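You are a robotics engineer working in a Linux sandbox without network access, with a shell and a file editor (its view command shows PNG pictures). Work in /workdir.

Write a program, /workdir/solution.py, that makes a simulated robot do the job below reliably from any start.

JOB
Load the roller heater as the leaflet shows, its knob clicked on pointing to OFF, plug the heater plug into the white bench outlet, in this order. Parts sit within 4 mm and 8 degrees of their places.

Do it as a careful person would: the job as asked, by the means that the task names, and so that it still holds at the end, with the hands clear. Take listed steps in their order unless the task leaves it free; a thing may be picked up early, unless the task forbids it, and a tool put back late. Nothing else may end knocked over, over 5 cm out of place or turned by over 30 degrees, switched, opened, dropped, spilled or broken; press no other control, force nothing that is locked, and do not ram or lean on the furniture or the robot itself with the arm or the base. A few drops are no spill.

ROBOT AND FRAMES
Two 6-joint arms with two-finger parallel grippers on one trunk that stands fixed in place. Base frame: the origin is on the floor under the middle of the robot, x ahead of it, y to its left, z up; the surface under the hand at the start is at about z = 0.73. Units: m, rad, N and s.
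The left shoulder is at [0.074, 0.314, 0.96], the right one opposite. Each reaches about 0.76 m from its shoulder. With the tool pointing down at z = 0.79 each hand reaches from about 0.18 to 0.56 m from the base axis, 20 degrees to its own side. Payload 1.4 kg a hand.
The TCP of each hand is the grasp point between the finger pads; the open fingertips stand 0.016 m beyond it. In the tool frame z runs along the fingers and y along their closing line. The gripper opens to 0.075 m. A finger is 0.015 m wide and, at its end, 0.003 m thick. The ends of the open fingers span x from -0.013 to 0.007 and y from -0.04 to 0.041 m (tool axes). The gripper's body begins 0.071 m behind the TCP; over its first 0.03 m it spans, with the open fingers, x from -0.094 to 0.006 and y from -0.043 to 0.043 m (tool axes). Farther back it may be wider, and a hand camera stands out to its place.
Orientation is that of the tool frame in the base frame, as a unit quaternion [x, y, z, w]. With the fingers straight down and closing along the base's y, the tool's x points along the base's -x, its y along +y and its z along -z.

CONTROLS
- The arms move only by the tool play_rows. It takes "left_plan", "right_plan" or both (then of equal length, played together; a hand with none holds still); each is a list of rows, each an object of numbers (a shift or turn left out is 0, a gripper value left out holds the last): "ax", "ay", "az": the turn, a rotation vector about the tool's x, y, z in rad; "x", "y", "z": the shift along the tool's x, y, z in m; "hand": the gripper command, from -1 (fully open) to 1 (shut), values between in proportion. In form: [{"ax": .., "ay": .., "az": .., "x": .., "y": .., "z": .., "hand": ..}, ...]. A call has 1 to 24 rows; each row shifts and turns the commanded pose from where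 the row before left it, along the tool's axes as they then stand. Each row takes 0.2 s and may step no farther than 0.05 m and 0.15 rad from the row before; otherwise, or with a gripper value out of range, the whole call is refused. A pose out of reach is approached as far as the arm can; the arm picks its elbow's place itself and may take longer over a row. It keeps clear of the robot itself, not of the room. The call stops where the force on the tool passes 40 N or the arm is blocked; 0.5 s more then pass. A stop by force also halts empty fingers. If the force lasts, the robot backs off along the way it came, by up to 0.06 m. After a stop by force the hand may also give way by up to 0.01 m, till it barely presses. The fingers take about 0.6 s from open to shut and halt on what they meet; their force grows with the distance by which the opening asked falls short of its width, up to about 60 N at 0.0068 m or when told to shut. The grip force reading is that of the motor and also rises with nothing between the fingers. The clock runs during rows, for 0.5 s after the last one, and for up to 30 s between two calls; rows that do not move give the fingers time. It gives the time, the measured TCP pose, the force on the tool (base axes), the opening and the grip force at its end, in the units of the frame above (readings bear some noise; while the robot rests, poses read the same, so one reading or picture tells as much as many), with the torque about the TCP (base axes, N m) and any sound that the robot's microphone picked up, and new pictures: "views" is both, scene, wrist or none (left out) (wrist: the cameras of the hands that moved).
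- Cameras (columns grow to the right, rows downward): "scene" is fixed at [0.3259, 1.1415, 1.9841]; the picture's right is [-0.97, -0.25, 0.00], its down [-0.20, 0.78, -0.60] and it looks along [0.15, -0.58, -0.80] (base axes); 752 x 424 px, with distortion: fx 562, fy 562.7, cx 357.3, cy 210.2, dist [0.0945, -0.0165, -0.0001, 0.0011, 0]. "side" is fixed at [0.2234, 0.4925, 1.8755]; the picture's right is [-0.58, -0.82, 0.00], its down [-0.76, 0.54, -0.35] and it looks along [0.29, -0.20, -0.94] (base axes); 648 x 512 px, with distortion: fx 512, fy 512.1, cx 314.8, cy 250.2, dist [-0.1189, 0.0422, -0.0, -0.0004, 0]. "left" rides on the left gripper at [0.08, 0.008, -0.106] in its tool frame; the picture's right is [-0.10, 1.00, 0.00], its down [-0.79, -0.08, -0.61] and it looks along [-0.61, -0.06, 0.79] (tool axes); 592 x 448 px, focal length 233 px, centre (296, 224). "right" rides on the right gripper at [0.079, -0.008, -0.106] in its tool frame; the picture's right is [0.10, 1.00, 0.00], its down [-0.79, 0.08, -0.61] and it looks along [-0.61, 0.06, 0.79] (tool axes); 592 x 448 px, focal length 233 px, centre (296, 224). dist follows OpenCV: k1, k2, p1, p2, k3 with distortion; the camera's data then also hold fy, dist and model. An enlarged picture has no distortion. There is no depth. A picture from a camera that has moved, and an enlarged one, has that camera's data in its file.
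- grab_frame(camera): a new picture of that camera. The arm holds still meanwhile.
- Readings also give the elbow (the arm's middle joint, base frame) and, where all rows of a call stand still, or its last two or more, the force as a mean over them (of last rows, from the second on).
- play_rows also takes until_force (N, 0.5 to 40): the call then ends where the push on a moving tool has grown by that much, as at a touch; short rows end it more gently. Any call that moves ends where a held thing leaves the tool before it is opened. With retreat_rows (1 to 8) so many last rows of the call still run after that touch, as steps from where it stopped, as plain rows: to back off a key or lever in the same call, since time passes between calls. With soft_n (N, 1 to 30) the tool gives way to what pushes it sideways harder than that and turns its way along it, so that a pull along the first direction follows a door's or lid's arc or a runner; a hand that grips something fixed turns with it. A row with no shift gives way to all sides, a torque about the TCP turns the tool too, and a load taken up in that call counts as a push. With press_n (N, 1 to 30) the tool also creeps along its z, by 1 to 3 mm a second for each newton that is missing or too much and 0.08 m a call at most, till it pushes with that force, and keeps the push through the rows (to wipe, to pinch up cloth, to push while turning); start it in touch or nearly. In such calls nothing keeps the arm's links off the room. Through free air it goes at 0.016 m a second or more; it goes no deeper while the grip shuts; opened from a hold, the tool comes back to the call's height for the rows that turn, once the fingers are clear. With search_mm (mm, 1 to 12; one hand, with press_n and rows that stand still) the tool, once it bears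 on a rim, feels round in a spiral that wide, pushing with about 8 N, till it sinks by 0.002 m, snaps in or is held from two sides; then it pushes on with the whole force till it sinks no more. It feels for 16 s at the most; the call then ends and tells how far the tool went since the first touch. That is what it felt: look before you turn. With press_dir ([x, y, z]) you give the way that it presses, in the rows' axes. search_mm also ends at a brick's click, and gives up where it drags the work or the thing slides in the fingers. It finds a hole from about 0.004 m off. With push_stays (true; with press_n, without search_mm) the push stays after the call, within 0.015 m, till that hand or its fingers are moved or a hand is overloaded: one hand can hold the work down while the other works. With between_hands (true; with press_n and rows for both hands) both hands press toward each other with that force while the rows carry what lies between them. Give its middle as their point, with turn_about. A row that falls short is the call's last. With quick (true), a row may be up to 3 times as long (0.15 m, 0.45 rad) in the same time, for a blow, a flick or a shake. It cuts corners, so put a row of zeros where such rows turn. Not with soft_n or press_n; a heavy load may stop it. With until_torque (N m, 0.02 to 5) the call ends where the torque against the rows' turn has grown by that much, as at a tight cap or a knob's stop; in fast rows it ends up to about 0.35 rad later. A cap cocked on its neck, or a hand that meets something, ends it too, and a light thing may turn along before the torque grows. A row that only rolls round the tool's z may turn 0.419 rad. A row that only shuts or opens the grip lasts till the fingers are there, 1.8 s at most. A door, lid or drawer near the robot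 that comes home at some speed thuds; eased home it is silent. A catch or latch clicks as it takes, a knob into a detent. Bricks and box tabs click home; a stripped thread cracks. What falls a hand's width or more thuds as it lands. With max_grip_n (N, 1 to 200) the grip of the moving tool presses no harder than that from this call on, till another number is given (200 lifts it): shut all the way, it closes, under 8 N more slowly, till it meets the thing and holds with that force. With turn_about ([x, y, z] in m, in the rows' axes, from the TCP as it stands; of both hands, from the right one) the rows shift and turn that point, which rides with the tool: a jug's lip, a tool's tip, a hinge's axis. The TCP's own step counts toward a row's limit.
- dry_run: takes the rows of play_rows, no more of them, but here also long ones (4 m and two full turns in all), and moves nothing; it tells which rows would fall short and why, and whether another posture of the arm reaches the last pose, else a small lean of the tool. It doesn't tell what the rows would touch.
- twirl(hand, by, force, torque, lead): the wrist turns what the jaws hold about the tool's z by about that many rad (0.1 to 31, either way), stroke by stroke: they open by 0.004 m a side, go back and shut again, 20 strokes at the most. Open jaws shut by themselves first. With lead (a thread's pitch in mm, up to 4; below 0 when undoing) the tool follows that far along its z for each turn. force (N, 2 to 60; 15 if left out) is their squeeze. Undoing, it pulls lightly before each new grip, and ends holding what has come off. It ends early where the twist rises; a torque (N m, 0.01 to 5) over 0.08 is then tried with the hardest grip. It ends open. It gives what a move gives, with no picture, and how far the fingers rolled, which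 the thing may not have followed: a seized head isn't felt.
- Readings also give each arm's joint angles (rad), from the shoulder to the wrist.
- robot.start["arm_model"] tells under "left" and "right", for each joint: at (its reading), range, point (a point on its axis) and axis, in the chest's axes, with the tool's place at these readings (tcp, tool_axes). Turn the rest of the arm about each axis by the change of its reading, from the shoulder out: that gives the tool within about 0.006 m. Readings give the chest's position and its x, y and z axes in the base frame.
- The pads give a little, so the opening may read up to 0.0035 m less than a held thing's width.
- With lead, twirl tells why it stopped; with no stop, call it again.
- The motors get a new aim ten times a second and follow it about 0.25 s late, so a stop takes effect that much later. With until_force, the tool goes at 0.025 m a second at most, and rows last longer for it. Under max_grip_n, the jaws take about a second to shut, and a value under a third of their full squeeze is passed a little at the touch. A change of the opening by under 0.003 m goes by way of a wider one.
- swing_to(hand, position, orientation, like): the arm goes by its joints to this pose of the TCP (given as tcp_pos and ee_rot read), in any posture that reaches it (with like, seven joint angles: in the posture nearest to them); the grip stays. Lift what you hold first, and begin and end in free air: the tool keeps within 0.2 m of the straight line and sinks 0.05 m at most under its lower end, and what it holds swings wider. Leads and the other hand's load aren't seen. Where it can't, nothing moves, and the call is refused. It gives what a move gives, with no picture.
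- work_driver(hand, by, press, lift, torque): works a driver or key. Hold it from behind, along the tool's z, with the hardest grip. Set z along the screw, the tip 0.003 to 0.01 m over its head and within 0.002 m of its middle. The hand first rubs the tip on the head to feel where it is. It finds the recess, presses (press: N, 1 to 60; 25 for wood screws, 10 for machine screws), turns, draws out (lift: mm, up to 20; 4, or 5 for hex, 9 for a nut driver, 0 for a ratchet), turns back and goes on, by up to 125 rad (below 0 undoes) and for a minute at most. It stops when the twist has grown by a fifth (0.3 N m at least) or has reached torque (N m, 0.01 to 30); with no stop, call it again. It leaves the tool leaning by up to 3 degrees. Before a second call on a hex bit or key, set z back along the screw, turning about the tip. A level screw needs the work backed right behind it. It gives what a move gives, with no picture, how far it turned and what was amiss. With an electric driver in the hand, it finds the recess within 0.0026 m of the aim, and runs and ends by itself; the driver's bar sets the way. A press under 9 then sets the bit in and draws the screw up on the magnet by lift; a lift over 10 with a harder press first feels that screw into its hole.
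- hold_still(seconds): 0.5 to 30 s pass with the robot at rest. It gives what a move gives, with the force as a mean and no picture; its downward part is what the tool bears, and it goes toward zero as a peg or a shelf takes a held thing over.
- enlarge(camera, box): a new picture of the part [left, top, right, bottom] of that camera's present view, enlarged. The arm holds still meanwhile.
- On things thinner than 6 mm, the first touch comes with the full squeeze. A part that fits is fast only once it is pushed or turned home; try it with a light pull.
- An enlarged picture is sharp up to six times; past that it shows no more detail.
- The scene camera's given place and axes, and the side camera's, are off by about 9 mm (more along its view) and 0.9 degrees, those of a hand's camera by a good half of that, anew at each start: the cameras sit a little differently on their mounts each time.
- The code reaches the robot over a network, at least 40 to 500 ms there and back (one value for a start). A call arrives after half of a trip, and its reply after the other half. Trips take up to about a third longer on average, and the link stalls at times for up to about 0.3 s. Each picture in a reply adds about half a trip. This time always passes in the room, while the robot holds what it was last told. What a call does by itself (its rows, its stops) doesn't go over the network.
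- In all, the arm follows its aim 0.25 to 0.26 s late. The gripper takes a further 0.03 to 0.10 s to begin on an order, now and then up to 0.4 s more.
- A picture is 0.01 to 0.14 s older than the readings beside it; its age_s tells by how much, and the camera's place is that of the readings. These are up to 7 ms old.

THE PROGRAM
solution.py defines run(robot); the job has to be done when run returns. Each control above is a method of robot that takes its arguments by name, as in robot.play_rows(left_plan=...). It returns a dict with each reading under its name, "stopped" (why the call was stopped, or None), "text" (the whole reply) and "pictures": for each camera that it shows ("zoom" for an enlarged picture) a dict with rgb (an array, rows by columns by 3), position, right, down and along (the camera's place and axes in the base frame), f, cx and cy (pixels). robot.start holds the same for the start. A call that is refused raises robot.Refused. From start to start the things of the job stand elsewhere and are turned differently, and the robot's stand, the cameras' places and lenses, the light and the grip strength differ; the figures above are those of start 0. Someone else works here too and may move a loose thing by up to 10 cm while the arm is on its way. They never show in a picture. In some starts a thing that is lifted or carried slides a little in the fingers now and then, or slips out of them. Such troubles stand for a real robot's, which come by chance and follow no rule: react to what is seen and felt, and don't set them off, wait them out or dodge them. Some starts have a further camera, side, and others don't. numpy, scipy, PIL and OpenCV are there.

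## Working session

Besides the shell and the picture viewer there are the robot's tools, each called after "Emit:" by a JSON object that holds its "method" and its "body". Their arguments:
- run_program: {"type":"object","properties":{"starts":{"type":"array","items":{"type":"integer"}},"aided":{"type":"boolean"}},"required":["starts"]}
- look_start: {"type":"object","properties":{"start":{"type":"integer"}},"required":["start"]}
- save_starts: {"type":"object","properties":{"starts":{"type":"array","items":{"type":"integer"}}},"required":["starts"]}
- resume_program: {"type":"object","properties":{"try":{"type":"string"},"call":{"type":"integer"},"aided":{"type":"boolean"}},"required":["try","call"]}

Start 0 reads:
time_s: 0.0
left_tcp_pos: [0.2119, 0.5017, 0.9879]
left_ee_rot: [-0.003, 1.0, -0.006, -0.009]
left_wrist_force: [-0.4, 0.0, 0.0]
left_moment: [-0.01, 0.0, 0.01]
left_finger_gap: 0.0748
left_grasp_force: 0.0
left_joint angles: [-0.799, 0.054, 0.0, 1.742, 1.367, 1.574, -0.792]
left_elbow: [0.0851, 0.3231, 1.2241]
right_tcp_pos: [0.2666, -0.0641, 1.0175]
right_ee_rot: [0.0, 1.0, 0.001, 0.004]
right_wrist_force: [0.1, -0.3, 0.1]
right_moment: [0.01, 0.04, -0.04]
right_finger_gap: 0.0751
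right_grasp_force: 0.1
right_joint angles: [0.757, 0.284, 0.0, 1.347, 1.503, 1.574, 0.757]
right_elbow: [0.1293, -0.2339, 1.2106]
chest position: [-0.0002, 0.0001, 0.9601]
chest axes: [[1.0, 0.0, 0.0], [0.0, 1.0, 0.0], [0.0, 0.0, 1.0]]
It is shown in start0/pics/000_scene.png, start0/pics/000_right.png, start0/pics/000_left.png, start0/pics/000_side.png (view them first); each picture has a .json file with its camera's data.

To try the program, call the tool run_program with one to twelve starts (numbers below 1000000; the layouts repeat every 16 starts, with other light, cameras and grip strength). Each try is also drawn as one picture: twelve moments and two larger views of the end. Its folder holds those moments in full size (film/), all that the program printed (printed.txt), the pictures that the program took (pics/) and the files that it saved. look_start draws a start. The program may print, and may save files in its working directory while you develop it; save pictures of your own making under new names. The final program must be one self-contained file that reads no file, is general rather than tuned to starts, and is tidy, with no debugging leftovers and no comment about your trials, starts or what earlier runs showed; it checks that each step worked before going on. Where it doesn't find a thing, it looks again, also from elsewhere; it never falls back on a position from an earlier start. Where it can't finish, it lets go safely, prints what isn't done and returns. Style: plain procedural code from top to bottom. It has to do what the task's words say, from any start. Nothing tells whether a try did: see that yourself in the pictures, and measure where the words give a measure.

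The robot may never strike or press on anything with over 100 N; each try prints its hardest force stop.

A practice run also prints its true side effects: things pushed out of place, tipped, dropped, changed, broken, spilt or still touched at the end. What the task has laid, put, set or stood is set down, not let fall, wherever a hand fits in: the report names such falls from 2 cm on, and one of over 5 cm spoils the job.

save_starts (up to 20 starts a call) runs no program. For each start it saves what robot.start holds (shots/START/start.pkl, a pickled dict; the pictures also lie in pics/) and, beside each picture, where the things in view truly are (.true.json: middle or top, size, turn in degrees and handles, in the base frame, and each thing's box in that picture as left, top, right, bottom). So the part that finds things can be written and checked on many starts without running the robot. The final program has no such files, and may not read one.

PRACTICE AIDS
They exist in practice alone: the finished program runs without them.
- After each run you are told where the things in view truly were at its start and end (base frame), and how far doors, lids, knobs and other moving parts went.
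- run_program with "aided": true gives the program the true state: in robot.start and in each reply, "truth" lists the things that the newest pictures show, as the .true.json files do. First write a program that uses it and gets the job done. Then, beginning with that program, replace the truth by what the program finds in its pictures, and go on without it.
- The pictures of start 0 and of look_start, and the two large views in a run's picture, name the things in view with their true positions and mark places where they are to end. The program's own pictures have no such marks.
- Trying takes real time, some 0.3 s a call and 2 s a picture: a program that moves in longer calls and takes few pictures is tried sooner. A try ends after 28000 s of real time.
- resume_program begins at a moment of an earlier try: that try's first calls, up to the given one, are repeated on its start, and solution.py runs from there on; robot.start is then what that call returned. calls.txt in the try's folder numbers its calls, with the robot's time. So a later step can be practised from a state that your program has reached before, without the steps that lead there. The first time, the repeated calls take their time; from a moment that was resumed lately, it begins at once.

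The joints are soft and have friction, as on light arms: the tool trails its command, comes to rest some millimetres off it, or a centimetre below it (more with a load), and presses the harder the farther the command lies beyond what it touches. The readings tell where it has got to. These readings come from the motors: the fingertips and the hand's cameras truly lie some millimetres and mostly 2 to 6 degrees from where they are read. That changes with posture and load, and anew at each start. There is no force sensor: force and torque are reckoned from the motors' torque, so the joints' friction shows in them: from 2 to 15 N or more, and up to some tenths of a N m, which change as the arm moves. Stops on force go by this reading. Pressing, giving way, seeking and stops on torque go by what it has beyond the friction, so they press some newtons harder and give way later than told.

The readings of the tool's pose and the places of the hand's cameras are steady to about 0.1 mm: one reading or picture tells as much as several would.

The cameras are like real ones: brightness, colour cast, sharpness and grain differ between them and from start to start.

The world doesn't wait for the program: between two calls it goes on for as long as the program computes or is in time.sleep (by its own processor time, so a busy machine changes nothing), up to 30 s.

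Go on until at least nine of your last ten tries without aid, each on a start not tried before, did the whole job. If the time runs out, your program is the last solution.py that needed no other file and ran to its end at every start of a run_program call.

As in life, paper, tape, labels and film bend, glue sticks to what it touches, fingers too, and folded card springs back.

```bash
cd /workdir; ls -laR . | head -50; cat start0/pics/*.json
```

```text
.:
total 16
drwxr-xr-x  4 agent agent 4096 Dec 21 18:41 .
drwxr-xr-x 22 root  root  4096 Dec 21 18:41 ..
drwxr-xr-x  2 agent agent 4096 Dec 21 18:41 pics
drwxr-xr-x  3 agent agent 4096 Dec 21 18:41 start0

./pics:
total 8
drwxr-xr-x 2 agent agent 4096 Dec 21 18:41 .
drwxr-xr-x 4 agent agent 4096 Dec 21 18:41 ..

./start0:
total 12
drwxr-xr-x 3 agent agent 4096 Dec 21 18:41 .
drwxr-xr-x 4 agent agent 4096 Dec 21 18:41 ..
drwxr-xr-x 2 agent agent 4096 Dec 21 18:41 pics

./start0/pics:
total 1592
drwxr-xr-x 2 agent agent   4096 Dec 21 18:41 .
drwxr-xr-x 3 agent agent   4096 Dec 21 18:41 ..
-rw-r--r-- 1 agent agent    198 Jan  1  1970 000_left.json
-rw-r--r-- 1 agent agent 343887 Jan  1  1970 000_left.png
-rw-r--r-- 1 agent agent    197 Jan  1  1970 000_right.json
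-rw-r--r-- 1 agent agent 357322 Jan  1  1970 000_right.png
-rw-r--r-- 1 agent agent    278 Jan  1  1970 000_scene.json
-rw-r--r-- 1 agent agent 451200 Jan  1  1970 000_scene.png
-rw-r--r-- 1 agent agent    274 Jan  1  1970 000_side.json
-rw-r--r-- 1 agent agent 444162 Jan  1  1970 000_side.png
{"position": [0.1339, 0.5114, 1.0948], "right": [0.0915, 0.9957, -0.0134], "down": [0.797, -0.0652, 0.6004], "along": [0.597, -0.0656, -0.7996], "f": 233.1, "cx": 296.0, "cy": 224.0, "age_s": 0.037}{"position": [0.1858, -0.072, 1.123], "right": [-0.0975, 0.9952, 0.0019], "down": [0.7821, 0.0755, 0.6186], "along": [0.6154, 0.0619, -0.7858], "f": 233.1, "cx": 296.0, "cy": 224.0, "age_s": 0.018}{"position": [0.3259, 1.1415, 1.9841], "right": [-0.9692, -0.2462, 0.0], "down": [-0.1976, 0.7778, -0.5966], "along": [0.1469, -0.5782, -0.8025], "f": 562.0, "cx": 357.3, "cy": 210.2, "fy": 562.7, "dist": [0.0945, -0.0165, -0.0001, 0.0011, 0], "model": "radial", "age_s": 0.017}{"position": [0.2234, 0.4925, 1.8755], "right": [-0.579, -0.8154, 0.0], "down": [-0.7635, 0.5421, -0.351], "along": [0.2862, -0.2032, -0.9364], "f": 512.0, "cx": 314.8, "cy": 250.2, "fy": 512.1, "dist": [-0.1189, 0.0422, -0.0, -0.0004, 0], "model": "radial", "age_s": 0.043}
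```

View /workdir/start0/pics/000_scene.png

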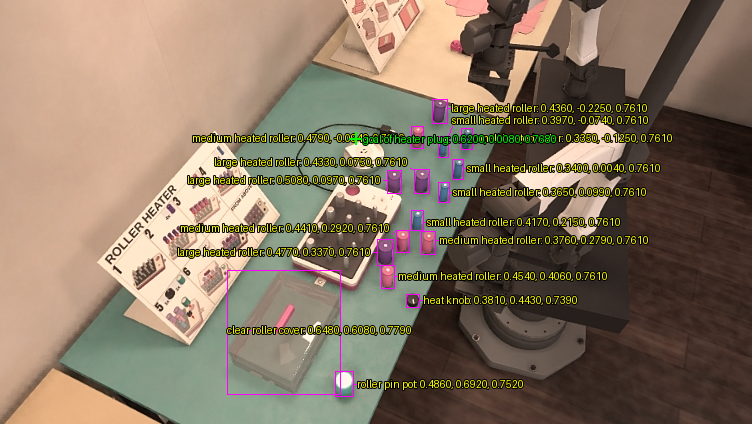

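View /workdir/start0/pics/000_side.png

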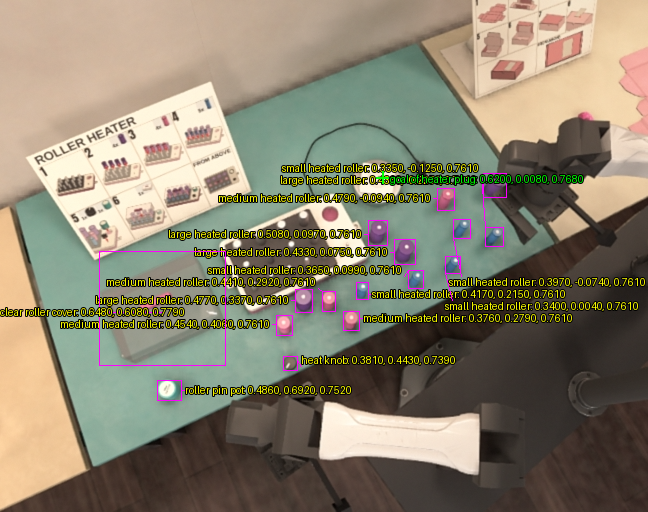

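View /workdir/start0/pics/000_left.png

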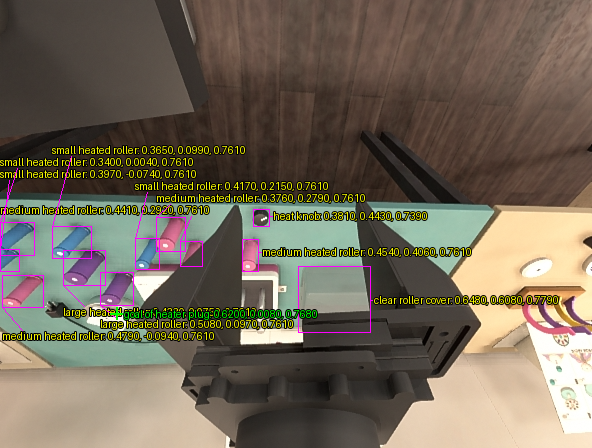

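View /workdir/start0/pics/000_right.png

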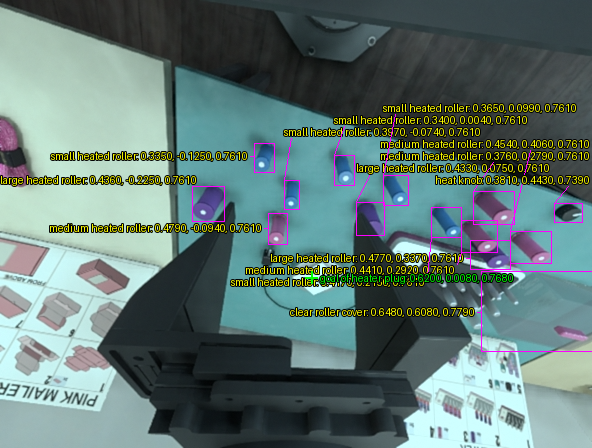

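Emit:
{"method": "save_starts", "body": {"starts": [0,1,2,3,4,5,6,7,8,9,10,11,12,13,14,15]}}

```text
shots/0: start.pkl, pics/000_scene.true.json, pics/000_right.true.json, pics/000_left.true.json, pics/000_side.true.json
shots/1: start.pkl, pics/000_scene.true.json, pics/000_right.true.json, pics/000_left.true.json, pics/000_side.true.json
shots/2: start.pkl, pics/000_scene.true.json, pics/000_right.true.json, pics/000_left.true.json, pics/000_side.true.json
shots/3: start.pkl, pics/000_scene.true.json, pics/000_right.true.json, pics/000_left.true.json, pics/000_side.true.json
shots/4: start.pkl, pics/000_scene.true.json, pics/000_right.true.json, pics/000_left.true.json, pics/000_side.true.json
shots/5: start.pkl, pics/000_scene.true.json, pics/000_right.true.json, pics/000_left.true.json, pics/000_side.true.json
shots/6: start.pkl, pics/000_scene.true.json, pics/000_right.true.json, pics/000_left.true.json, pics/000_side.true.json
shots/7: start.pkl, pics/000_scene.true.json, pics/000_right.true.json, pics/000_left.true.json, pics/000_side.true.json
shots/8: start.pkl, pics/000_scene.true.json, pics/000_right.true.json, pics/000_left.true.json, pics/000_side.true.json
shots/9: start.pkl, pics/000_scene.true.json, pics/000_right.true.json, pics/000_left.true.json, pics/000_side.true.json
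shots/10: start.pkl, pics/000_scene.true.json, pics/000_right.true.json, pics/000_left.true.json, pics/000_side.true.json
shots/11: start.pkl, pics/000_scene.true.json, pics/000_right.true.json, pics/000_left.true.json, pics/000_side.true.json
shots/12: start.pkl, pics/000_scene.true.json, pics/000_right.true.json, pics/000_left.true.json, pics/000_side.true.json
shots/13: start.pkl, pics/000_scene.true.json, pics/000_right.true.json, pics/000_left.true.json, pics/000_side.true.json
shots/14: start.pkl, pics/000_scene.true.json, pics/000_right.true.json, pics/000_left.true.json, pics/000_side.true.json
shots/15: start.pkl, pics/000_scene.true.json, pics/000_right.true.json, pics/000_left.true.json, pics/000_side.true.json
```

```bash
cd /workdir; nproc; free -g; python3 -V; python3 -c "import cv2,scipy,numpy;print(cv2.__version__,scipy.__version__,numpy.__version__)"; pip list 2>/dev/null | head -50
```

```text
2
               total        used        free      shared  buff/cache   available
Mem:               3           0           3           0           0           3
Swap:              0           0           0
Python 3.13.15
4.12.0 1.16.1 2.3.5
```

```bash
cd /workdir; ls shots/0 shots/0/pics; cat shots/0/pics/000_scene.true.json; echo; python3 -c "
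import pickle
d=pickle.load(open('shots/0/start.pkl','rb'))
for k,v in d.items():
    if k=='pictures':
        for c,p in v.items(): print(c,{a:(b if a!='rgb' else b.shape) for a,b in p.items()})
    else: print(k,v)
"
```

```text
shots/0:
pics
start.pkl

shots/0/pics:
000_left.json
000_left.png
000_left.true.json
000_right.json
000_right.png
000_right.true.json
000_scene.json
000_scene.png
000_scene.true.json
000_side.json
000_side.png
000_side.true.json
{"time_s": 0.0, "things": [{"name": "large heated roller", "centre": [0.477, 0.337, 0.761], "size": [0.038, 0.036, 0.062], "yaw": -142.0, "tilt": 0, "foot_top_z": [0.73, 0.792], "box": [377, 239, 393, 265]}, {"name": "large heated roller", "centre": [0.433, 0.075, 0.761], "size": [0.038, 0.036, 0.062], "yaw": -24.0, "tilt": 0, "foot_top_z": [0.73, 0.792], "box": [414, 169, 429, 193]}, {"name": "large heated roller", "centre": [0.508, 0.097, 0.761], "size": [0.038, 0.036, 0.062], "yaw": -69.0, "tilt": 0, "foot_top_z": [0.73, 0.792], "box": [387, 170, 401, 193]}, {"name": "large heated roller", "centre": [0.436, -0.225, 0.761], "size": [0.038, 0.036, 0.062], "yaw": 172.0, "tilt": 0, "foot_top_z": [0.73, 0.792], "box": [432, 99, 447, 123]}, {"name": "medium heated roller", "centre": [0.479, -0.094, 0.761], "size": [0.03, 0.029, 0.062], "yaw": 158.0, "tilt": 0, "foot_top_z": [0.73, 0.792], "box": [411, 126, 423, 148]}, {"name": "medium heated roller", "centre": [0.441, 0.292, 0.761], "size": [0.03, 0.029, 0.062], "yaw": 103.0, "tilt": 0, "foot_top_z": [0.73, 0.792], "box": [396, 230, 409, 252]}, {"name": "medium heated roller", "centre": [0.376, 0.279, 0.761], "size": [0.03, 0.029, 0.062], "yaw": 64.0, "tilt": 0, "foot_top_z": [0.73, 0.792], "box": [421, 231, 435, 254]}, {"name": "medium heated roller", "centre": [0.454,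 0.406, 0.761], "size": [0.03, 0.029, 0.062], "yaw": -67.0, "tilt": 0, "foot_top_z": [0.73, 0.792], "box": [381, 265, 394, 288]}, {"name": "small heated roller", "centre": [0.417, 0.215, 0.761], "size": [0.024, 0.023, 0.062], "yaw": -25.0, "tilt": 0, "foot_top_z": [0.73, 0.792], "box": [411, 210, 423, 230]}, {"name": "small heated roller", "centre": [0.397, -0.074, 0.761], "size": [0.024, 0.023, 0.062], "yaw": -104.0, "tilt": 0, "foot_top_z": [0.73, 0.792], "box": [438, 136, 448, 157]}, {"name": "small heated roller", "centre": [0.34, 0.004, 0.761], "size": [0.024, 0.023, 0.062], "yaw": -75.0, "tilt": 0, "foot_top_z": [0.73, 0.792], "box": [452, 159, 463, 179]}, {"name": "small heated roller", "centre": [0.335, -0.125, 0.761], "size": [0.024, 0.023, 0.062], "yaw": 124.0, "tilt": 0, "foot_top_z": [0.73, 0.792], "box": [461, 128, 472, 149]}, {"name": "small heated roller", "centre": [0.365, 0.099, 0.761], "size": [0.024, 0.023, 0.062], "yaw": 174.0, "tilt": 0, "foot_top_z": [0.73, 0.792], "box": [438, 182, 449, 202]}, {"name": "roller pin pot", "centre": [0.486, 0.692, 0.752], "size": [0.04, 0.04, 0.044], "yaw": 125.0, "tilt": 0, "foot_top_z": [0.73, 0.774], "box": [335, 371, 353, 396]}, {"name": "clear roller cover", "centre": [0.648, 0.608, 0.779], "size": [0.23, 0.168, 0.098], "yaw": -100.0, "tilt": 0, "foot_top_z": [0.73, 0.828], "box": [227, 270, 340, 394]}, {"name": "heat knob", "centre": [0.381, 0.443, 0.739], "size": [0.03, 0.03, 0.018], "yaw": 22.0, "tilt": 0, "foot_top_z": [0.73, 0.748], "box": [406, 294, 419, 307]}]}
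stopped None
text time_s: 0.0
left_tcp_pos: [0.2119, 0.5017, 0.9879]
left_ee_rot: [-0.003, 1.0, -0.006, -0.009]
left_wrist_force: [-0.4, 0.0, 0.0]
left_moment: [-0.01, 0.0, 0.01]
left_finger_gap: 0.0748
left_grasp_force: 0.0
left_joint angles: [-0.799, 0.054, 0.0, 1.742, 1.367, 1.574, -0.792]
left_elbow: [0.0851, 0.3231, 1.2241]
right_tcp_pos: [0.2666, -0.0641, 1.0175]
right_ee_rot: [0.0, 1.0, 0.001, 0.004]
right_wrist_force: [0.1, -0.3, 0.1]
right_moment: [0.01, 0.04, -0.04]
right_finger_gap: 0.0751
right_grasp_force: 0.1
right_joint angles: [0.757, 0.284, 0.0, 1.347, 1.503, 1.574, 0.757]
right_elbow: [0.1293, -0.2339, 1.2106]
chest position: [-0.0002, 0.0001, 0.9601]
chest axes: [[1.0, 0.0, 0.0], [0.0, 1.0, 0.0], [0.0, 0.0, 1.0]]
time_s 0.0
left_tcp_pos [0.2119, 0.5017, 0.9879]
left_ee_rot [-0.003, 1.0, -0.006, -0.009]
left_wrist_force [-0.4, 0.0, 0.0]
left_moment [-0.01, 0.0, 0.01]
left_finger_gap 0.0748
left_grasp_force 0.0
left_joint angles [-0.799, 0.054, 0.0, 1.742, 1.367, 1.574, -0.792]
left_elbow [0.0851, 0.3231, 1.2241]
right_tcp_pos [0.2666, -0.0641, 1.0175]
right_ee_rot [0.0, 1.0, 0.001, 0.004]
right_wrist_force [0.1, -0.3, 0.1]
right_moment [0.01, 0.04, -0.04]
right_finger_gap 0.0751
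right_grasp_force 0.1
right_joint angles [0.757, 0.284, 0.0, 1.347, 1.503, 1.574, 0.757]
right_elbow [0.1293, -0.2339, 1.2106]
chest position [-0.0002, 0.0001, 0.9601]
chest axes [[1.0, 0.0, 0.0], [0.0, 1.0, 0.0], [0.0, 0.0, 1.0]]
scene {'position': array([0.3259, 1.1415, 1.9841]), 'right': array([-0.9692, -0.2462,  0.    ]), 'down': array([-0.1976,  0.7778, -0.5966]), 'along': array([ 0.1469, -0.5782, -0.8025]), 'f': 562.0, 'cx': 357.3, 'cy': 210.2, 'fy': 562.7, 'dist': array([ 0.0945, -0.0165, -0.0001,  0.0011,  0.    ]), 'model': 'radial', 'age_s': 0.017, 'rgb': (424, 752, 3)}
right {'position': array([ 0.1858, -0.072 ,  1.123 ]), 'right': array([-0.0975,  0.9952,  0.0019]), 'down': array([0.7821, 0.0755, 0.6186]), 'along': array([ 0.6154,  0.0619, -0.7858]), 'f': 233.1, 'cx': 296.0, 'cy': 224.0, 'age_s': 0.018, 'rgb': (448, 592, 3)}
left {'position': array([0.1339, 0.5114, 1.0948]), 'right': array([ 0.0915,  0.9957, -0.0134]), 'down': array([ 0.797 , -0.0652,  0.6004]), 'along': array([ 0.597 , -0.0656, -0.7996]), 'f': 233.1, 'cx': 296.0, 'cy': 224.0, 'age_s': 0.037, 'rgb': (448, 592, 3)}
side {'position': array([0.2234, 0.4925, 1.8755]), 'right': array([-0.579 , -0.8154,  0.    ]), 'down': array([-0.7635,  0.5421, -0.351 ]), 'along': array([ 0.2862, -0.2032, -0.9364]), 'f': 512.0, 'cx': 314.8, 'cy': 250.2, 'fy': 512.1, 'dist': array([-0.1189,  0.0422, -0.    , -0.0004,  0.    ]), 'model': 'radial', 'age_s': 0.043, 'rgb': (512, 648, 3)}
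arm_model {'left': {'at': [-0.79884, 0.05411, 0.0, 1.74149, 1.36694, 1.57359, -0.79325], 'range': [[-2.58309, 3.01942], [-1.53589, 2.05949], [0.0, 0.0], [0.03491, 3.05433], [-1.53589, 1.53589], [0.03491, 3.10669], [-2.05949, 2.05949]], 'point': [[0.06, 0.3, -0.0409], [0.074, 0.3143, 0.0], [0.074, 0.3143, 0.0], [0.0839, 0.3245, 0.2636], [0.2598, 0.5053, 0.2675], [0.2863, 0.5325, 0.1927], [0.2581, 0.5037, 0.1582]], 'axis': [[0.0, 0.0, -1.0], [-0.7166, 0.6975, 0.0], [0.0, 0.0, 0.0], [-0.7166, 0.6975, 0.0], [-0.7166, 0.6975, 0.0], [0.6973, 0.7164, -0.021], [0.0167, 0.0131, 0.9998]], 'slides': [False, False, False, False, False, False, False], 'tcp': [0.212, 0.5018, 0.028], 'tool_axes': [[-0.9998, -0.0056, 0.0168], [-0.0058, 0.9999, -0.013], [-0.0167, -0.0131, -0.9998]]}, 'right': {'at': [0.75695, 0.28484, 0.0, 1.34774, 1.50238, 1.57411, 0.75712], 'range': [[-2.58309, 3.01942], [-1.53589, 2.05949], [0.0, 0.0], [0.03491, 3.05433], [-1.53589, 1.53589], [0.03491, 3.10669], [-2.05949, 2.05949]], 'point': [[0.06, -0.3, -0.0409], [0.0745, -0.2862, 0.0], [0.0745, -0.2862, 0.0], [0.1284, -0.2353, 0.2534], [0.3089, -0.0648, 0.2981], [0.338, -0.0374, 0.2244], [0.3095, -0.0644, 0.1888]], 'axis': [[0.0, 0.0, 1.0], [-0.6868, 0.7269, 0.0], [0.0, 0.0, 0.0], [-0.6868, 0.7269, 0.0], [-0.6868, 0.7269, 0.0], [-0.7269, -0.6867, -0.0065], [0.007, 0.0021, -1.0]], 'slides': [False, False, False, False, False, False, False], 'tcp': [0.2664, -0.0642, 0.0575], 'tool_axes': [[-1.0, 0.0001, -0.007], [0.0, 1.0, 0.0021], [0.007, 0.0021, -1.0]]}}
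```

View /workdir/shots/0/pics/000_scene.png

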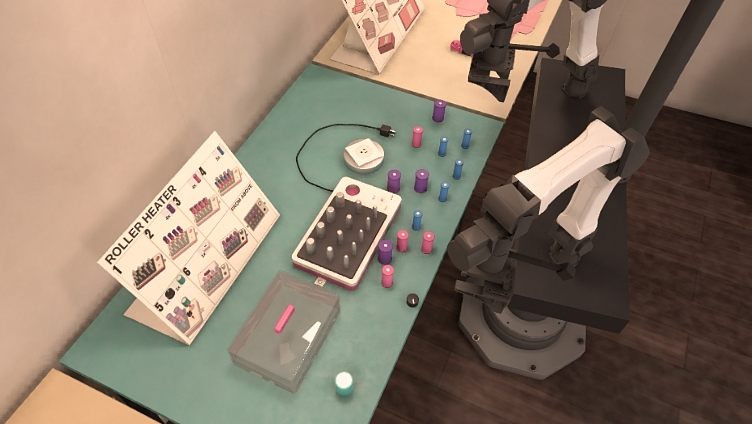

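```bash
cd /workdir; cat > solution.py <<'EOF'
def run(robot):
    for cam, box in [("side",[20,70,250,270]),("side",[30,140,130,215]),("side",[110,100,230,190]),("side",[60,180,170,265]),("side",[140,150,250,235]),
                     ("side",[210,190,380,320]),("scene",[280,170,410,300]),("scene",[330,110,410,180]),("scene",[220,260,360,400]),("scene",[90,125,290,350])]:
        r = robot.enlarge(camera=cam, box=box)
        print(r["text"])
        print({k:(v if k!='rgb' else v.shape) for k,v in r["pictures"]["zoom"].items()})
EOF
```

```text
(no output)
```

Emit:
{"method": "run_program", "body": {"starts": [0], "aided": true}}

```text
start 0: the program ran to its end; ended at 7 s after 10 calls; force stops 0; side effects: none; picture: runs/002_start0/film.png
truly, at the start (base frame, m): large heated roller middle [0.477, 0.337, 0.761], turned -142.0 degrees; large heated roller middle [0.433, 0.075, 0.761], turned -24.0 degrees; large heated roller middle [0.508, 0.097, 0.761], turned -69.0 degrees; large heated roller middle [0.436, -0.225, 0.761], turned 172.0 degrees; medium heated roller middle [0.479, -0.094, 0.761], turned 158.0 degrees; medium heated roller middle [0.441, 0.292, 0.761], turned 103.0 degrees; medium heated roller middle [0.376, 0.279, 0.761], turned 64.0 degrees; medium heated roller middle [0.454, 0.406, 0.761], turned -67.0 degrees; small heated roller middle [0.417, 0.215, 0.761], turned -25.0 degrees; small heated roller middle [0.397, -0.074, 0.761], turned -104.0 degrees; small heated roller middle [0.34, 0.004, 0.761], turned -75.0 degrees; small heated roller middle [0.335, -0.125, 0.761], turned 124.0 degrees; small heated roller middle [0.365, 0.099, 0.761], turned 174.0 degrees; roller pin pot middle [0.486, 0.692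, 0.752], turned 125.0 degrees; clear roller cover middle [0.648, 0.608, 0.779], turned -100.0 degrees; heat knob middle [0.381, 0.443, 0.739], turned 22.0 degrees
truly, at the end (base frame, m): large heated roller middle [0.477, 0.337, 0.761], turned -142.0 degrees; large heated roller middle [0.433, 0.075, 0.761], turned -24.0 degrees; large heated roller middle [0.508, 0.097, 0.761], turned -69.0 degrees; large heated roller middle [0.436, -0.225, 0.761], turned 172.0 degrees; medium heated roller middle [0.479, -0.094, 0.761], turned 158.0 degrees; medium heated roller middle [0.441, 0.292, 0.761], turned 103.0 degrees; medium heated roller middle [0.376, 0.279, 0.761], turned 64.0 degrees; medium heated roller middle [0.454, 0.406, 0.761], turned -67.0 degrees; small heated roller middle [0.417, 0.215, 0.761], turned -25.0 degrees; small heated roller middle [0.397, -0.074, 0.761], turned -104.0 degrees; small heated roller middle [0.34, 0.004, 0.761], turned -75.0 degrees; small heated roller middle [0.335, -0.125, 0.761], turned 124.0 degrees; small heated roller middle [0.365, 0.099, 0.761], turned 174.0 degrees; roller pin pot middle [0.486, 0.692, 0.752], turned 125.0 degrees; clear roller cover middle [0.648, 0.608, 0.779], turned -100.0 degrees; heat knob middle [0.381, 0.443, 0.739], turned 22.0 degrees
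054.3, 'cx': 1767.5, 'cy': 705.1, 'age_s': 0.047, 'rgb': (513, 648, 3)}
5.17 times; it has an f, cx and cy of its own
{'position': array([0.2234, 0.4925, 1.8755]), 'right': array([-0.579 , -0.8154,  0.    ]), 'down': array([-0.7635,  0.5421, -0.351 ]), 'along': array([ 0.2862, -0.2032, -0.9364]), 'f': 2646.0, 'cx': 1088.4, 'cy': 811.9, 'age_s': 0.021, 'rgb': (513, 648, 3)}
5.57 times; it has an f, cx and cy of its own
{'position': array([0.2234, 0.4925, 1.8755]), 'right': array([-0.579 , -0.8154,  0.    ]), 'down': array([-0.7635,  0.5421, -0.351 ]), 'along': array([ 0.2862, -0.2032, -0.9364]), 'f': 2849.7, 'cx': 1461.5, 'cy': 415.4, 'age_s': 0.031, 'rgb': (513, 648, 3)}
5.73 times; it has an f, cx and cy of its own
{'position': array([0.2234, 0.4925, 1.8755]), 'right': array([-0.579 , -0.8154,  0.    ]), 'down': array([-0.7635,  0.5421, -0.351 ]), 'along': array([ 0.2862, -0.2032, -0.9364]), 'f': 2935.6, 'cx': 1019.9, 'cy': 592.6, 'age_s': 0.021, 'rgb': (513, 648, 3)}
3.79 times; it has an f, cx and cy of its own
{'position': array([0.2234, 0.4925, 1.8755]), 'right': array([-0.579 , -0.8154,  0.    ]), 'down': array([-0.7635,  0.5421, -0.351 ]), 'along': array([ 0.2862, -0.2032, -0.9364]), 'f': 1940.2, 'cx': 399.6, 'cy': 238.2, 'age_s': 0.035, 'rgb': (513, 648, 3)}
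3.25 times; it has an f, cx and cy of its own
{'position': array([0.3259, 1.1415, 1.9841]), 'right': array([-0.9692, -0.2462,  0.    ]), 'down': array([-0.1976,  0.7778, -0.5966]), 'along': array([ 0.1469, -0.5782, -0.8025]), 'f': 1824.3, 'cx': 415.8, 'cy': 130.1, 'age_s': 0.039, 'rgb': (421, 752, 3)}
6.04 times; it has an f, cx and cy of its own
{'position': array([0.3259, 1.1415, 1.9841]), 'right': array([-0.9692, -0.2462,  0.    ]), 'down': array([-0.1976,  0.7778, -0.5966]), 'along': array([ 0.1469, -0.5782, -0.8025]), 'f': 3395.2, 'cx': 299.5, 'cy': 602.6, 'age_s': 0.026, 'rgb': (421, 752, 3)}
3.05 times; it has an f, cx and cy of its own
{'position': array([0.3259, 1.1415, 1.9841]), 'right': array([-0.9692, -0.2462,  0.    ]), 'down': array([-0.1976,  0.7778, -0.5966]), 'along': array([ 0.1469, -0.5782, -0.8025]), 'f': 1711.5, 'cx': 579.8, 'cy': -150.7, 'age_s': 0.026, 'rgb': (421, 752, 3)}
1.88 times; it has an f, cx and cy of its own
{'position': array([0.3259, 1.1415, 1.9841]), 'right': array([-0.9692, -0.2462,  0.    ]), 'down': array([-0.1976,  0.7778, -0.5966]), 'along': array([ 0.1469, -0.5782, -0.8025]), 'f': 1057.5, 'cx': 685.8, 'cy': 159.5, 'age_s': 0.026, 'rgb': (421, 752, 3)}
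```

```bash
cd /workdir; ls runs/002_start0 runs/002_start0/pics; cat runs/002_start0/calls.txt
```

```text
runs/002_start0:
calls.txt
film
film.png
pics
printed.txt
solution.py

runs/002_start0/pics:
000_left.json
000_left.png
000_right.json
000_right.png
000_scene.json
000_scene.png
000_side.json
000_side.png
001_zoom.json
001_zoom.png
002_zoom.json
002_zoom.png
003_zoom.json
003_zoom.png
004_zoom.json
004_zoom.png
005_zoom.json
005_zoom.png
006_zoom.json
006_zoom.png
007_zoom.json
007_zoom.png
008_zoom.json
008_zoom.png
010_zoom.json
010_zoom.png
011_zoom.json
011_zoom.png
1 0.4 s enlarge
2 1.1 s enlarge
3 1.8 s enlarge
4 2.5 s enlarge
5 3.2 s enlarge
6 3.9 s enlarge
7 4.6 s enlarge
8 5.3 s enlarge
9 6.0 s enlarge
10 6.7 s enlarge
```

View /workdir/runs/002_start0/pics/001_zoom.png

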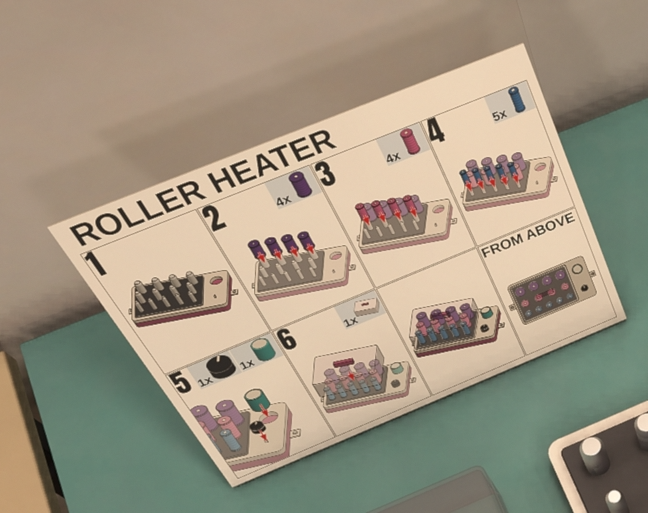

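```bash
cd /workdir; mkdir -p tmp; cat > mont.py <<'EOF'
import sys,cv2,numpy as np
def mont(files,out,cols=2,scale=1.0,label=True):
    ims=[cv2.imread(f) if isinstance(f,str) else f for f in files]
    ims=[cv2.resize(i,None,fx=scale,fy=scale,interpolation=cv2.INTER_CUBIC if scale>1 else cv2.INTER_AREA) for i in ims]
    h=max(i.shape[0] for i in ims);w=max(i.shape[1] for i in ims)
    rows=(len(ims)+cols-1)//cols
    M=np.zeros((rows*h,cols*w,3),np.uint8)
    for k,i in enumerate(ims):
        r,c=divmod(k,cols); M[r*h:r*h+i.shape[0],c*w:c*w+i.shape[1]]=i
        if label: cv2.putText(M,(files[k].split('/')[-1] if isinstance(files[k],str) else str(k)),(c*w+3,r*h+12),0,0.4,(0,255,255),1)
    cv2.imwrite(out,M)
if __name__=='__main__':
    mont(sys.argv[4:],sys.argv[1],int(sys.argv[2]),float(sys.argv[3]))
EOF
P=runs/002_start0/pics; python3 mont.py tmp/a.png 2 1 $P/002_zoom.png $P/003_zoom.png $P/004_zoom.png $P/005_zoom.png; python3 mont.py tmp/b.png 2 1 $P/006_zoom.png $P/007_zoom.png $P/008_zoom.png $P/010_zoom.png
```

```text
(no output)
```

View /workdir/tmp/a.png

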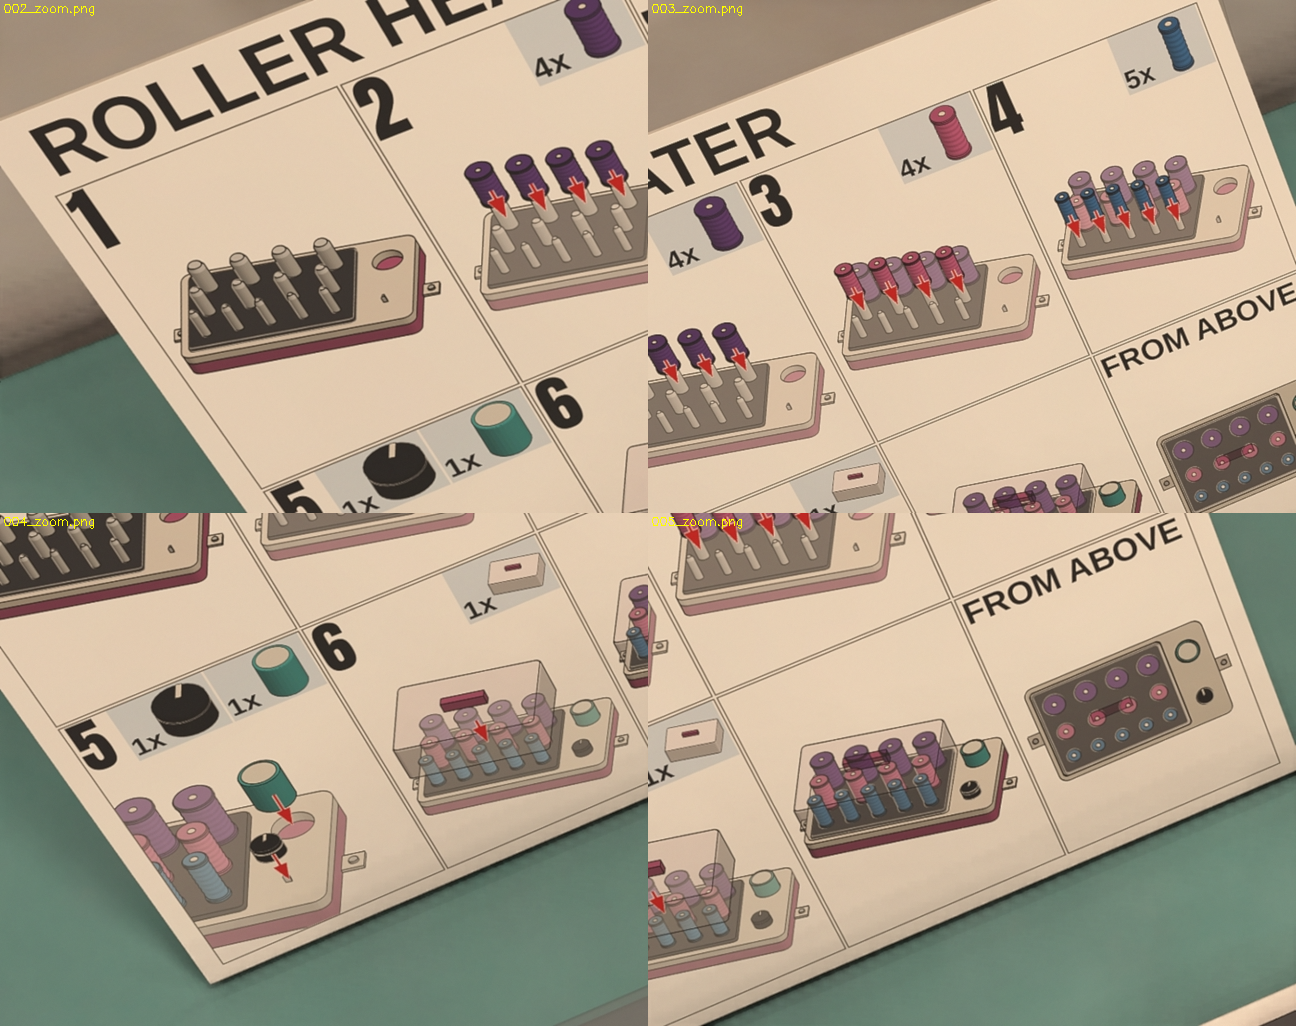

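View /workdir/tmp/b.png

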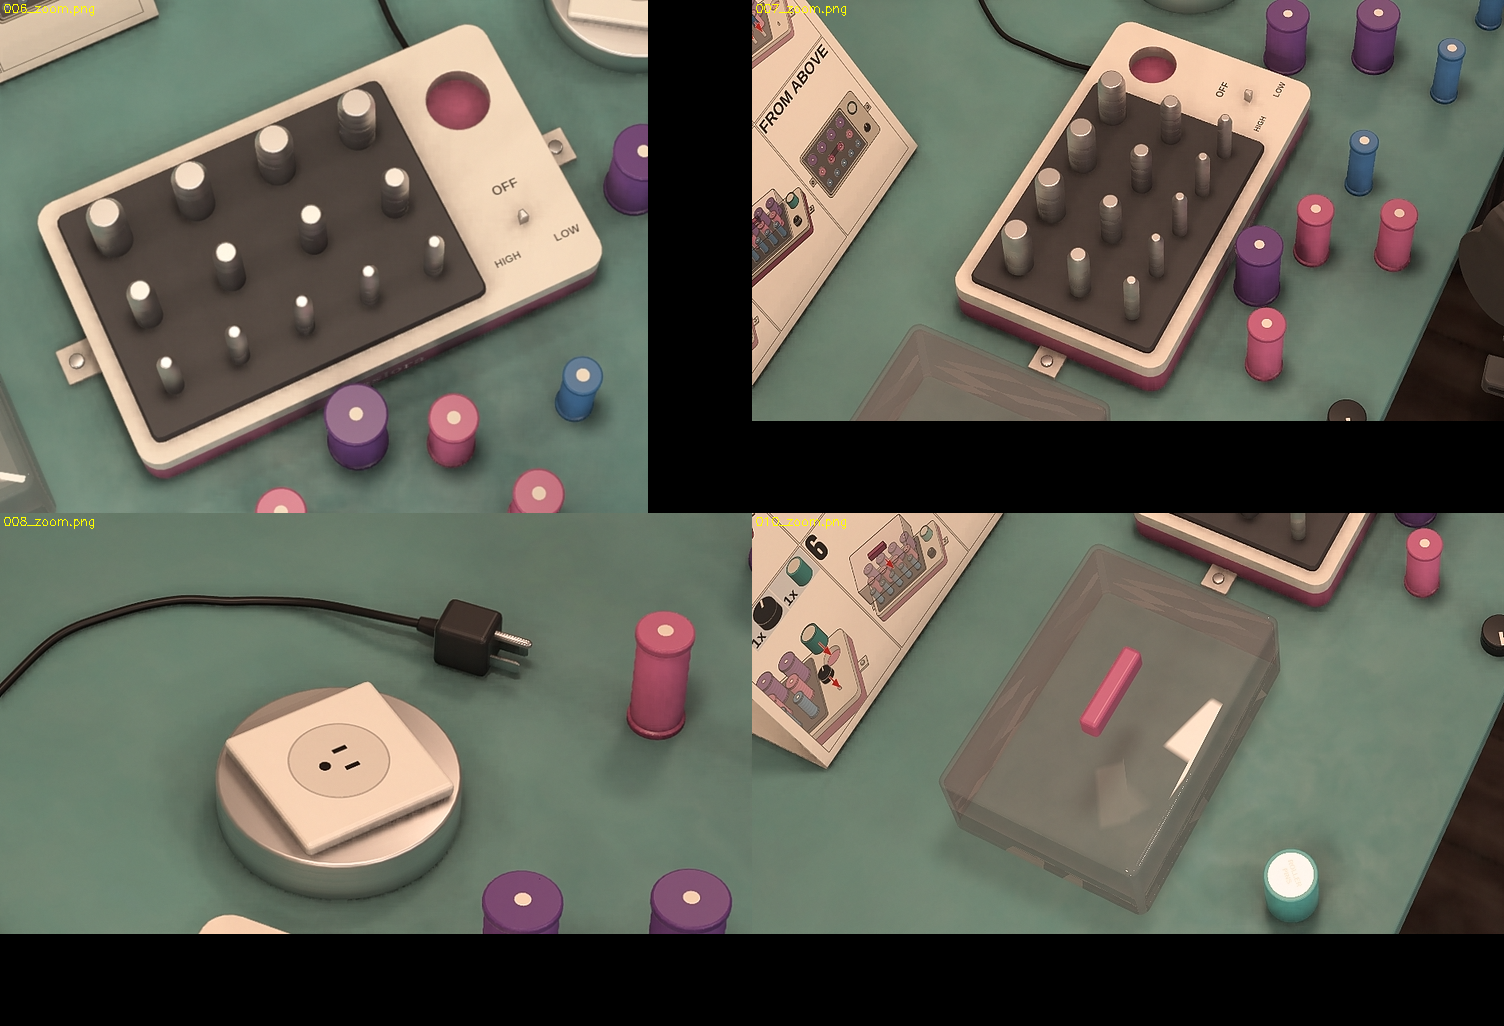

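```bash
cd /workdir; python3 mont.py tmp/a.png 2 1 $(for i in 1 2 3 4 5 6; do echo shots/$i/pics/000_scene.png; done); python3 mont.py tmp/b.png 3 0.8 $(for i in 7 8 9 10 11 12 13 14 15; do echo shots/$i/pics/000_scene.png; done)
python3 - <<'EOF'
import pickle,json,numpy as np
np.set_printoptions(precision=3,suppress=True,linewidth=200)
for i in range(16):
    d=pickle.load(open(f'shots/{i}/start.pkl','rb'))
    p=d['pictures']
    print(i,d['left_tcp_pos'],d['right_tcp_pos'],[(c,p[c]['rgb'].shape[:2],p[c]['f']) for c in p])
    for c in ('scene','side'):
        if c in p: print('    ',c,p[c]['position'],p[c]['along'])
EOF
```

```text
0 [0.2119, 0.5017, 0.9879] [0.2666, -0.0641, 1.0175] [('scene', (424, 752), 562.0), ('right', (448, 592), 233.1), ('left', (448, 592), 233.1), ('side', (512, 648), 512.0)]
     scene [0.326 1.141 1.984] [ 0.147 -0.578 -0.802]
     side [0.223 0.492 1.875] [ 0.286 -0.203 -0.936]
1 [0.3199, 0.2308, 1.0199] [0.2746, -0.0038, 0.9849] [('scene', (424, 752), 435.3), ('right', (448, 592), 233.1), ('left', (448, 592), 233.1), ('side', (512, 648), 478.8)]
     scene [0.183 1.004 1.544] [ 0.357 -0.618 -0.7  ]
     side [0.698 0.335 1.884] [-0.223  0.005 -0.975]
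2 [0.3198, 0.1029, 0.9853] [0.2949, -0.1549, 0.985] [('scene', (424, 752), 380.4), ('right', (448, 592), 233.1), ('left', (448, 592), 233.1), ('side', (512, 648), 409.8)]
     scene [0.266 0.947 1.463] [ 0.307 -0.68  -0.666]
     side [0.89  0.245 1.828] [-0.362 -0.101 -0.927]
3 [0.302, 0.2567, 1.0256] [0.2709, -0.0455, 0.985] [('scene', (424, 752), 368.0), ('right', (448, 592), 233.1), ('left', (448, 592), 233.1), ('side', (512, 648), 509.2)]
     scene [0.451 1.008 1.587] [ 0.067 -0.63  -0.773]
     side [0.623 0.274 1.895] [-0.174  0.009 -0.985]
4 [0.3384, 0.2677, 0.9849] [0.287, -0.4266, 0.9825] [('scene', (424, 752), 466.7), ('right', (448, 592), 233.1), ('left', (448, 592), 233.1), ('side', (512, 648), 427.5)]
     scene [-0.02  -0.299  1.739] [ 0.486  0.396 -0.779]
     side [0.203 0.363 1.943] [ 0.242 -0.172 -0.955]
5 [0.3091, 0.1253, 0.9856] [0.2627, -0.0697, 0.9849] [('scene', (424, 752), 374.0), ('right', (448, 592), 233.1), ('left', (448, 592), 233.1), ('side', (512, 648), 346.0)]
     scene [0.241 0.901 1.536] [ 0.254 -0.649 -0.717]
     side [0.644 0.401 1.862] [-0.19  -0.134 -0.973]
6 [0.273, 0.4454, 0.9829] [0.2468, -0.48, 0.9833] [('scene', (424, 752), 454.5), ('right', (448, 592), 233.1), ('left', (448, 592), 233.1), ('side', (512, 648), 622.7)]
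     scene [0.647 1.022 1.485] [-0.062 -0.781 -0.622]
     side [-0.211  1.128  1.667] [ 0.508 -0.653 -0.561]
7 [0.3168, 0.1061, 0.9852] [0.3104, -0.1291, 0.9849] [('scene', (424, 752), 390.5), ('right', (448, 592), 233.1), ('left', (448, 592), 233.1), ('side', (512, 648), 411.8)]
     scene [0.334 0.91  1.617] [ 0.196 -0.612 -0.766]
     side [0.793 0.417 1.869] [-0.23  -0.147 -0.962]
8 [0.2901, 0.2693, 1.0221] [0.2939, -0.404, 0.9815] [('scene', (424, 752), 562.0), ('right', (448, 592), 233.1), ('left', (448, 592), 233.1), ('side', (512, 648), 466.2)]
     scene [-0.232 -0.291  1.553] [ 0.684  0.367 -0.631]
     side [0.482 0.431 1.988] [ 0.014 -0.161 -0.987]
9 [0.2964, 0.1532, 0.9852] [0.306, -0.1409, 0.987] [('scene', (424, 752), 405.1), ('right', (448, 592), 233.1), ('left', (448, 592), 233.1), ('side', (512, 648), 497.0)]
     scene [0.349 0.943 1.541] [ 0.182 -0.669 -0.721]
     side [0.77  0.603 2.166] [-0.203 -0.262 -0.944]
10 [0.2758, 0.2825, 0.9847] [0.3013, -0.3952, 0.9833] [('scene', (424, 752), 373.7), ('right', (448, 592), 233.1), ('left', (448, 592), 233.1), ('side', (512, 648), 627.9)]
     scene [1.01  0.672 1.815] [-0.414 -0.284 -0.865]
     side [0.168 0.681 2.296] [ 0.207 -0.222 -0.953]
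11 [0.3102, 0.1225, 1.006] [0.288, -0.1694, 0.9848] [('scene', (424, 752), 394.1), ('right', (448, 592), 233.1), ('left', (448, 592), 233.1), ('side', (512, 648), 397.0)]
     scene [0.317 0.83  1.595] [ 0.243 -0.617 -0.749]
     side [0.733 0.175 1.888] [-0.181 -0.065 -0.981]
12 [0.3336, 0.2119, 0.9853] [0.2741, -0.4485, 1.0293] [('scene', (424, 752), 465.2), ('right', (448, 592), 233.1), ('left', (448, 592), 233.1), ('side', (512, 648), 442.6)]
     scene [0.366 1.135 1.469] [ 0.19  -0.772 -0.606]
     side [0.098 0.117 1.963] [ 0.318 -0.05  -0.947]
13 [0.2901, 0.1649, 0.9853] [0.2643, -0.0668, 0.9849] [('scene', (424, 752), 366.1), ('right', (448, 592), 233.1), ('left', (448, 592), 233.1), ('side', (512, 648), 464.7)]
     scene [0.459 1.093 1.421] [ 0.095 -0.76  -0.643]
     side [0.586 0.159 1.888] [-0.096  0.074 -0.993]
14 [0.2524, 0.4731, 1.0299] [0.3083, -0.1279, 0.9852] [('scene', (424, 752), 408.7), ('right', (448, 592), 233.1), ('left', (448, 592), 233.1), ('side', (512, 648), 421.1)]
     scene [0.442 0.764 1.707] [ 0.082 -0.526 -0.847]
     side [0.708 0.184 1.892] [-0.218 -0.032 -0.976]
15 [0.3347, 0.2098, 0.9848] [0.3094, -0.1247, 0.9845] [('scene', (424, 752), 416.5), ('right', (448, 592), 233.1), ('left', (448, 592), 233.1), ('side', (512, 648), 489.2)]
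     scene [0.455 1.057 1.538] [ 0.08  -0.713 -0.697]
     side [0.881 0.132 1.889] [-0.336  0.141 -0.931]
```

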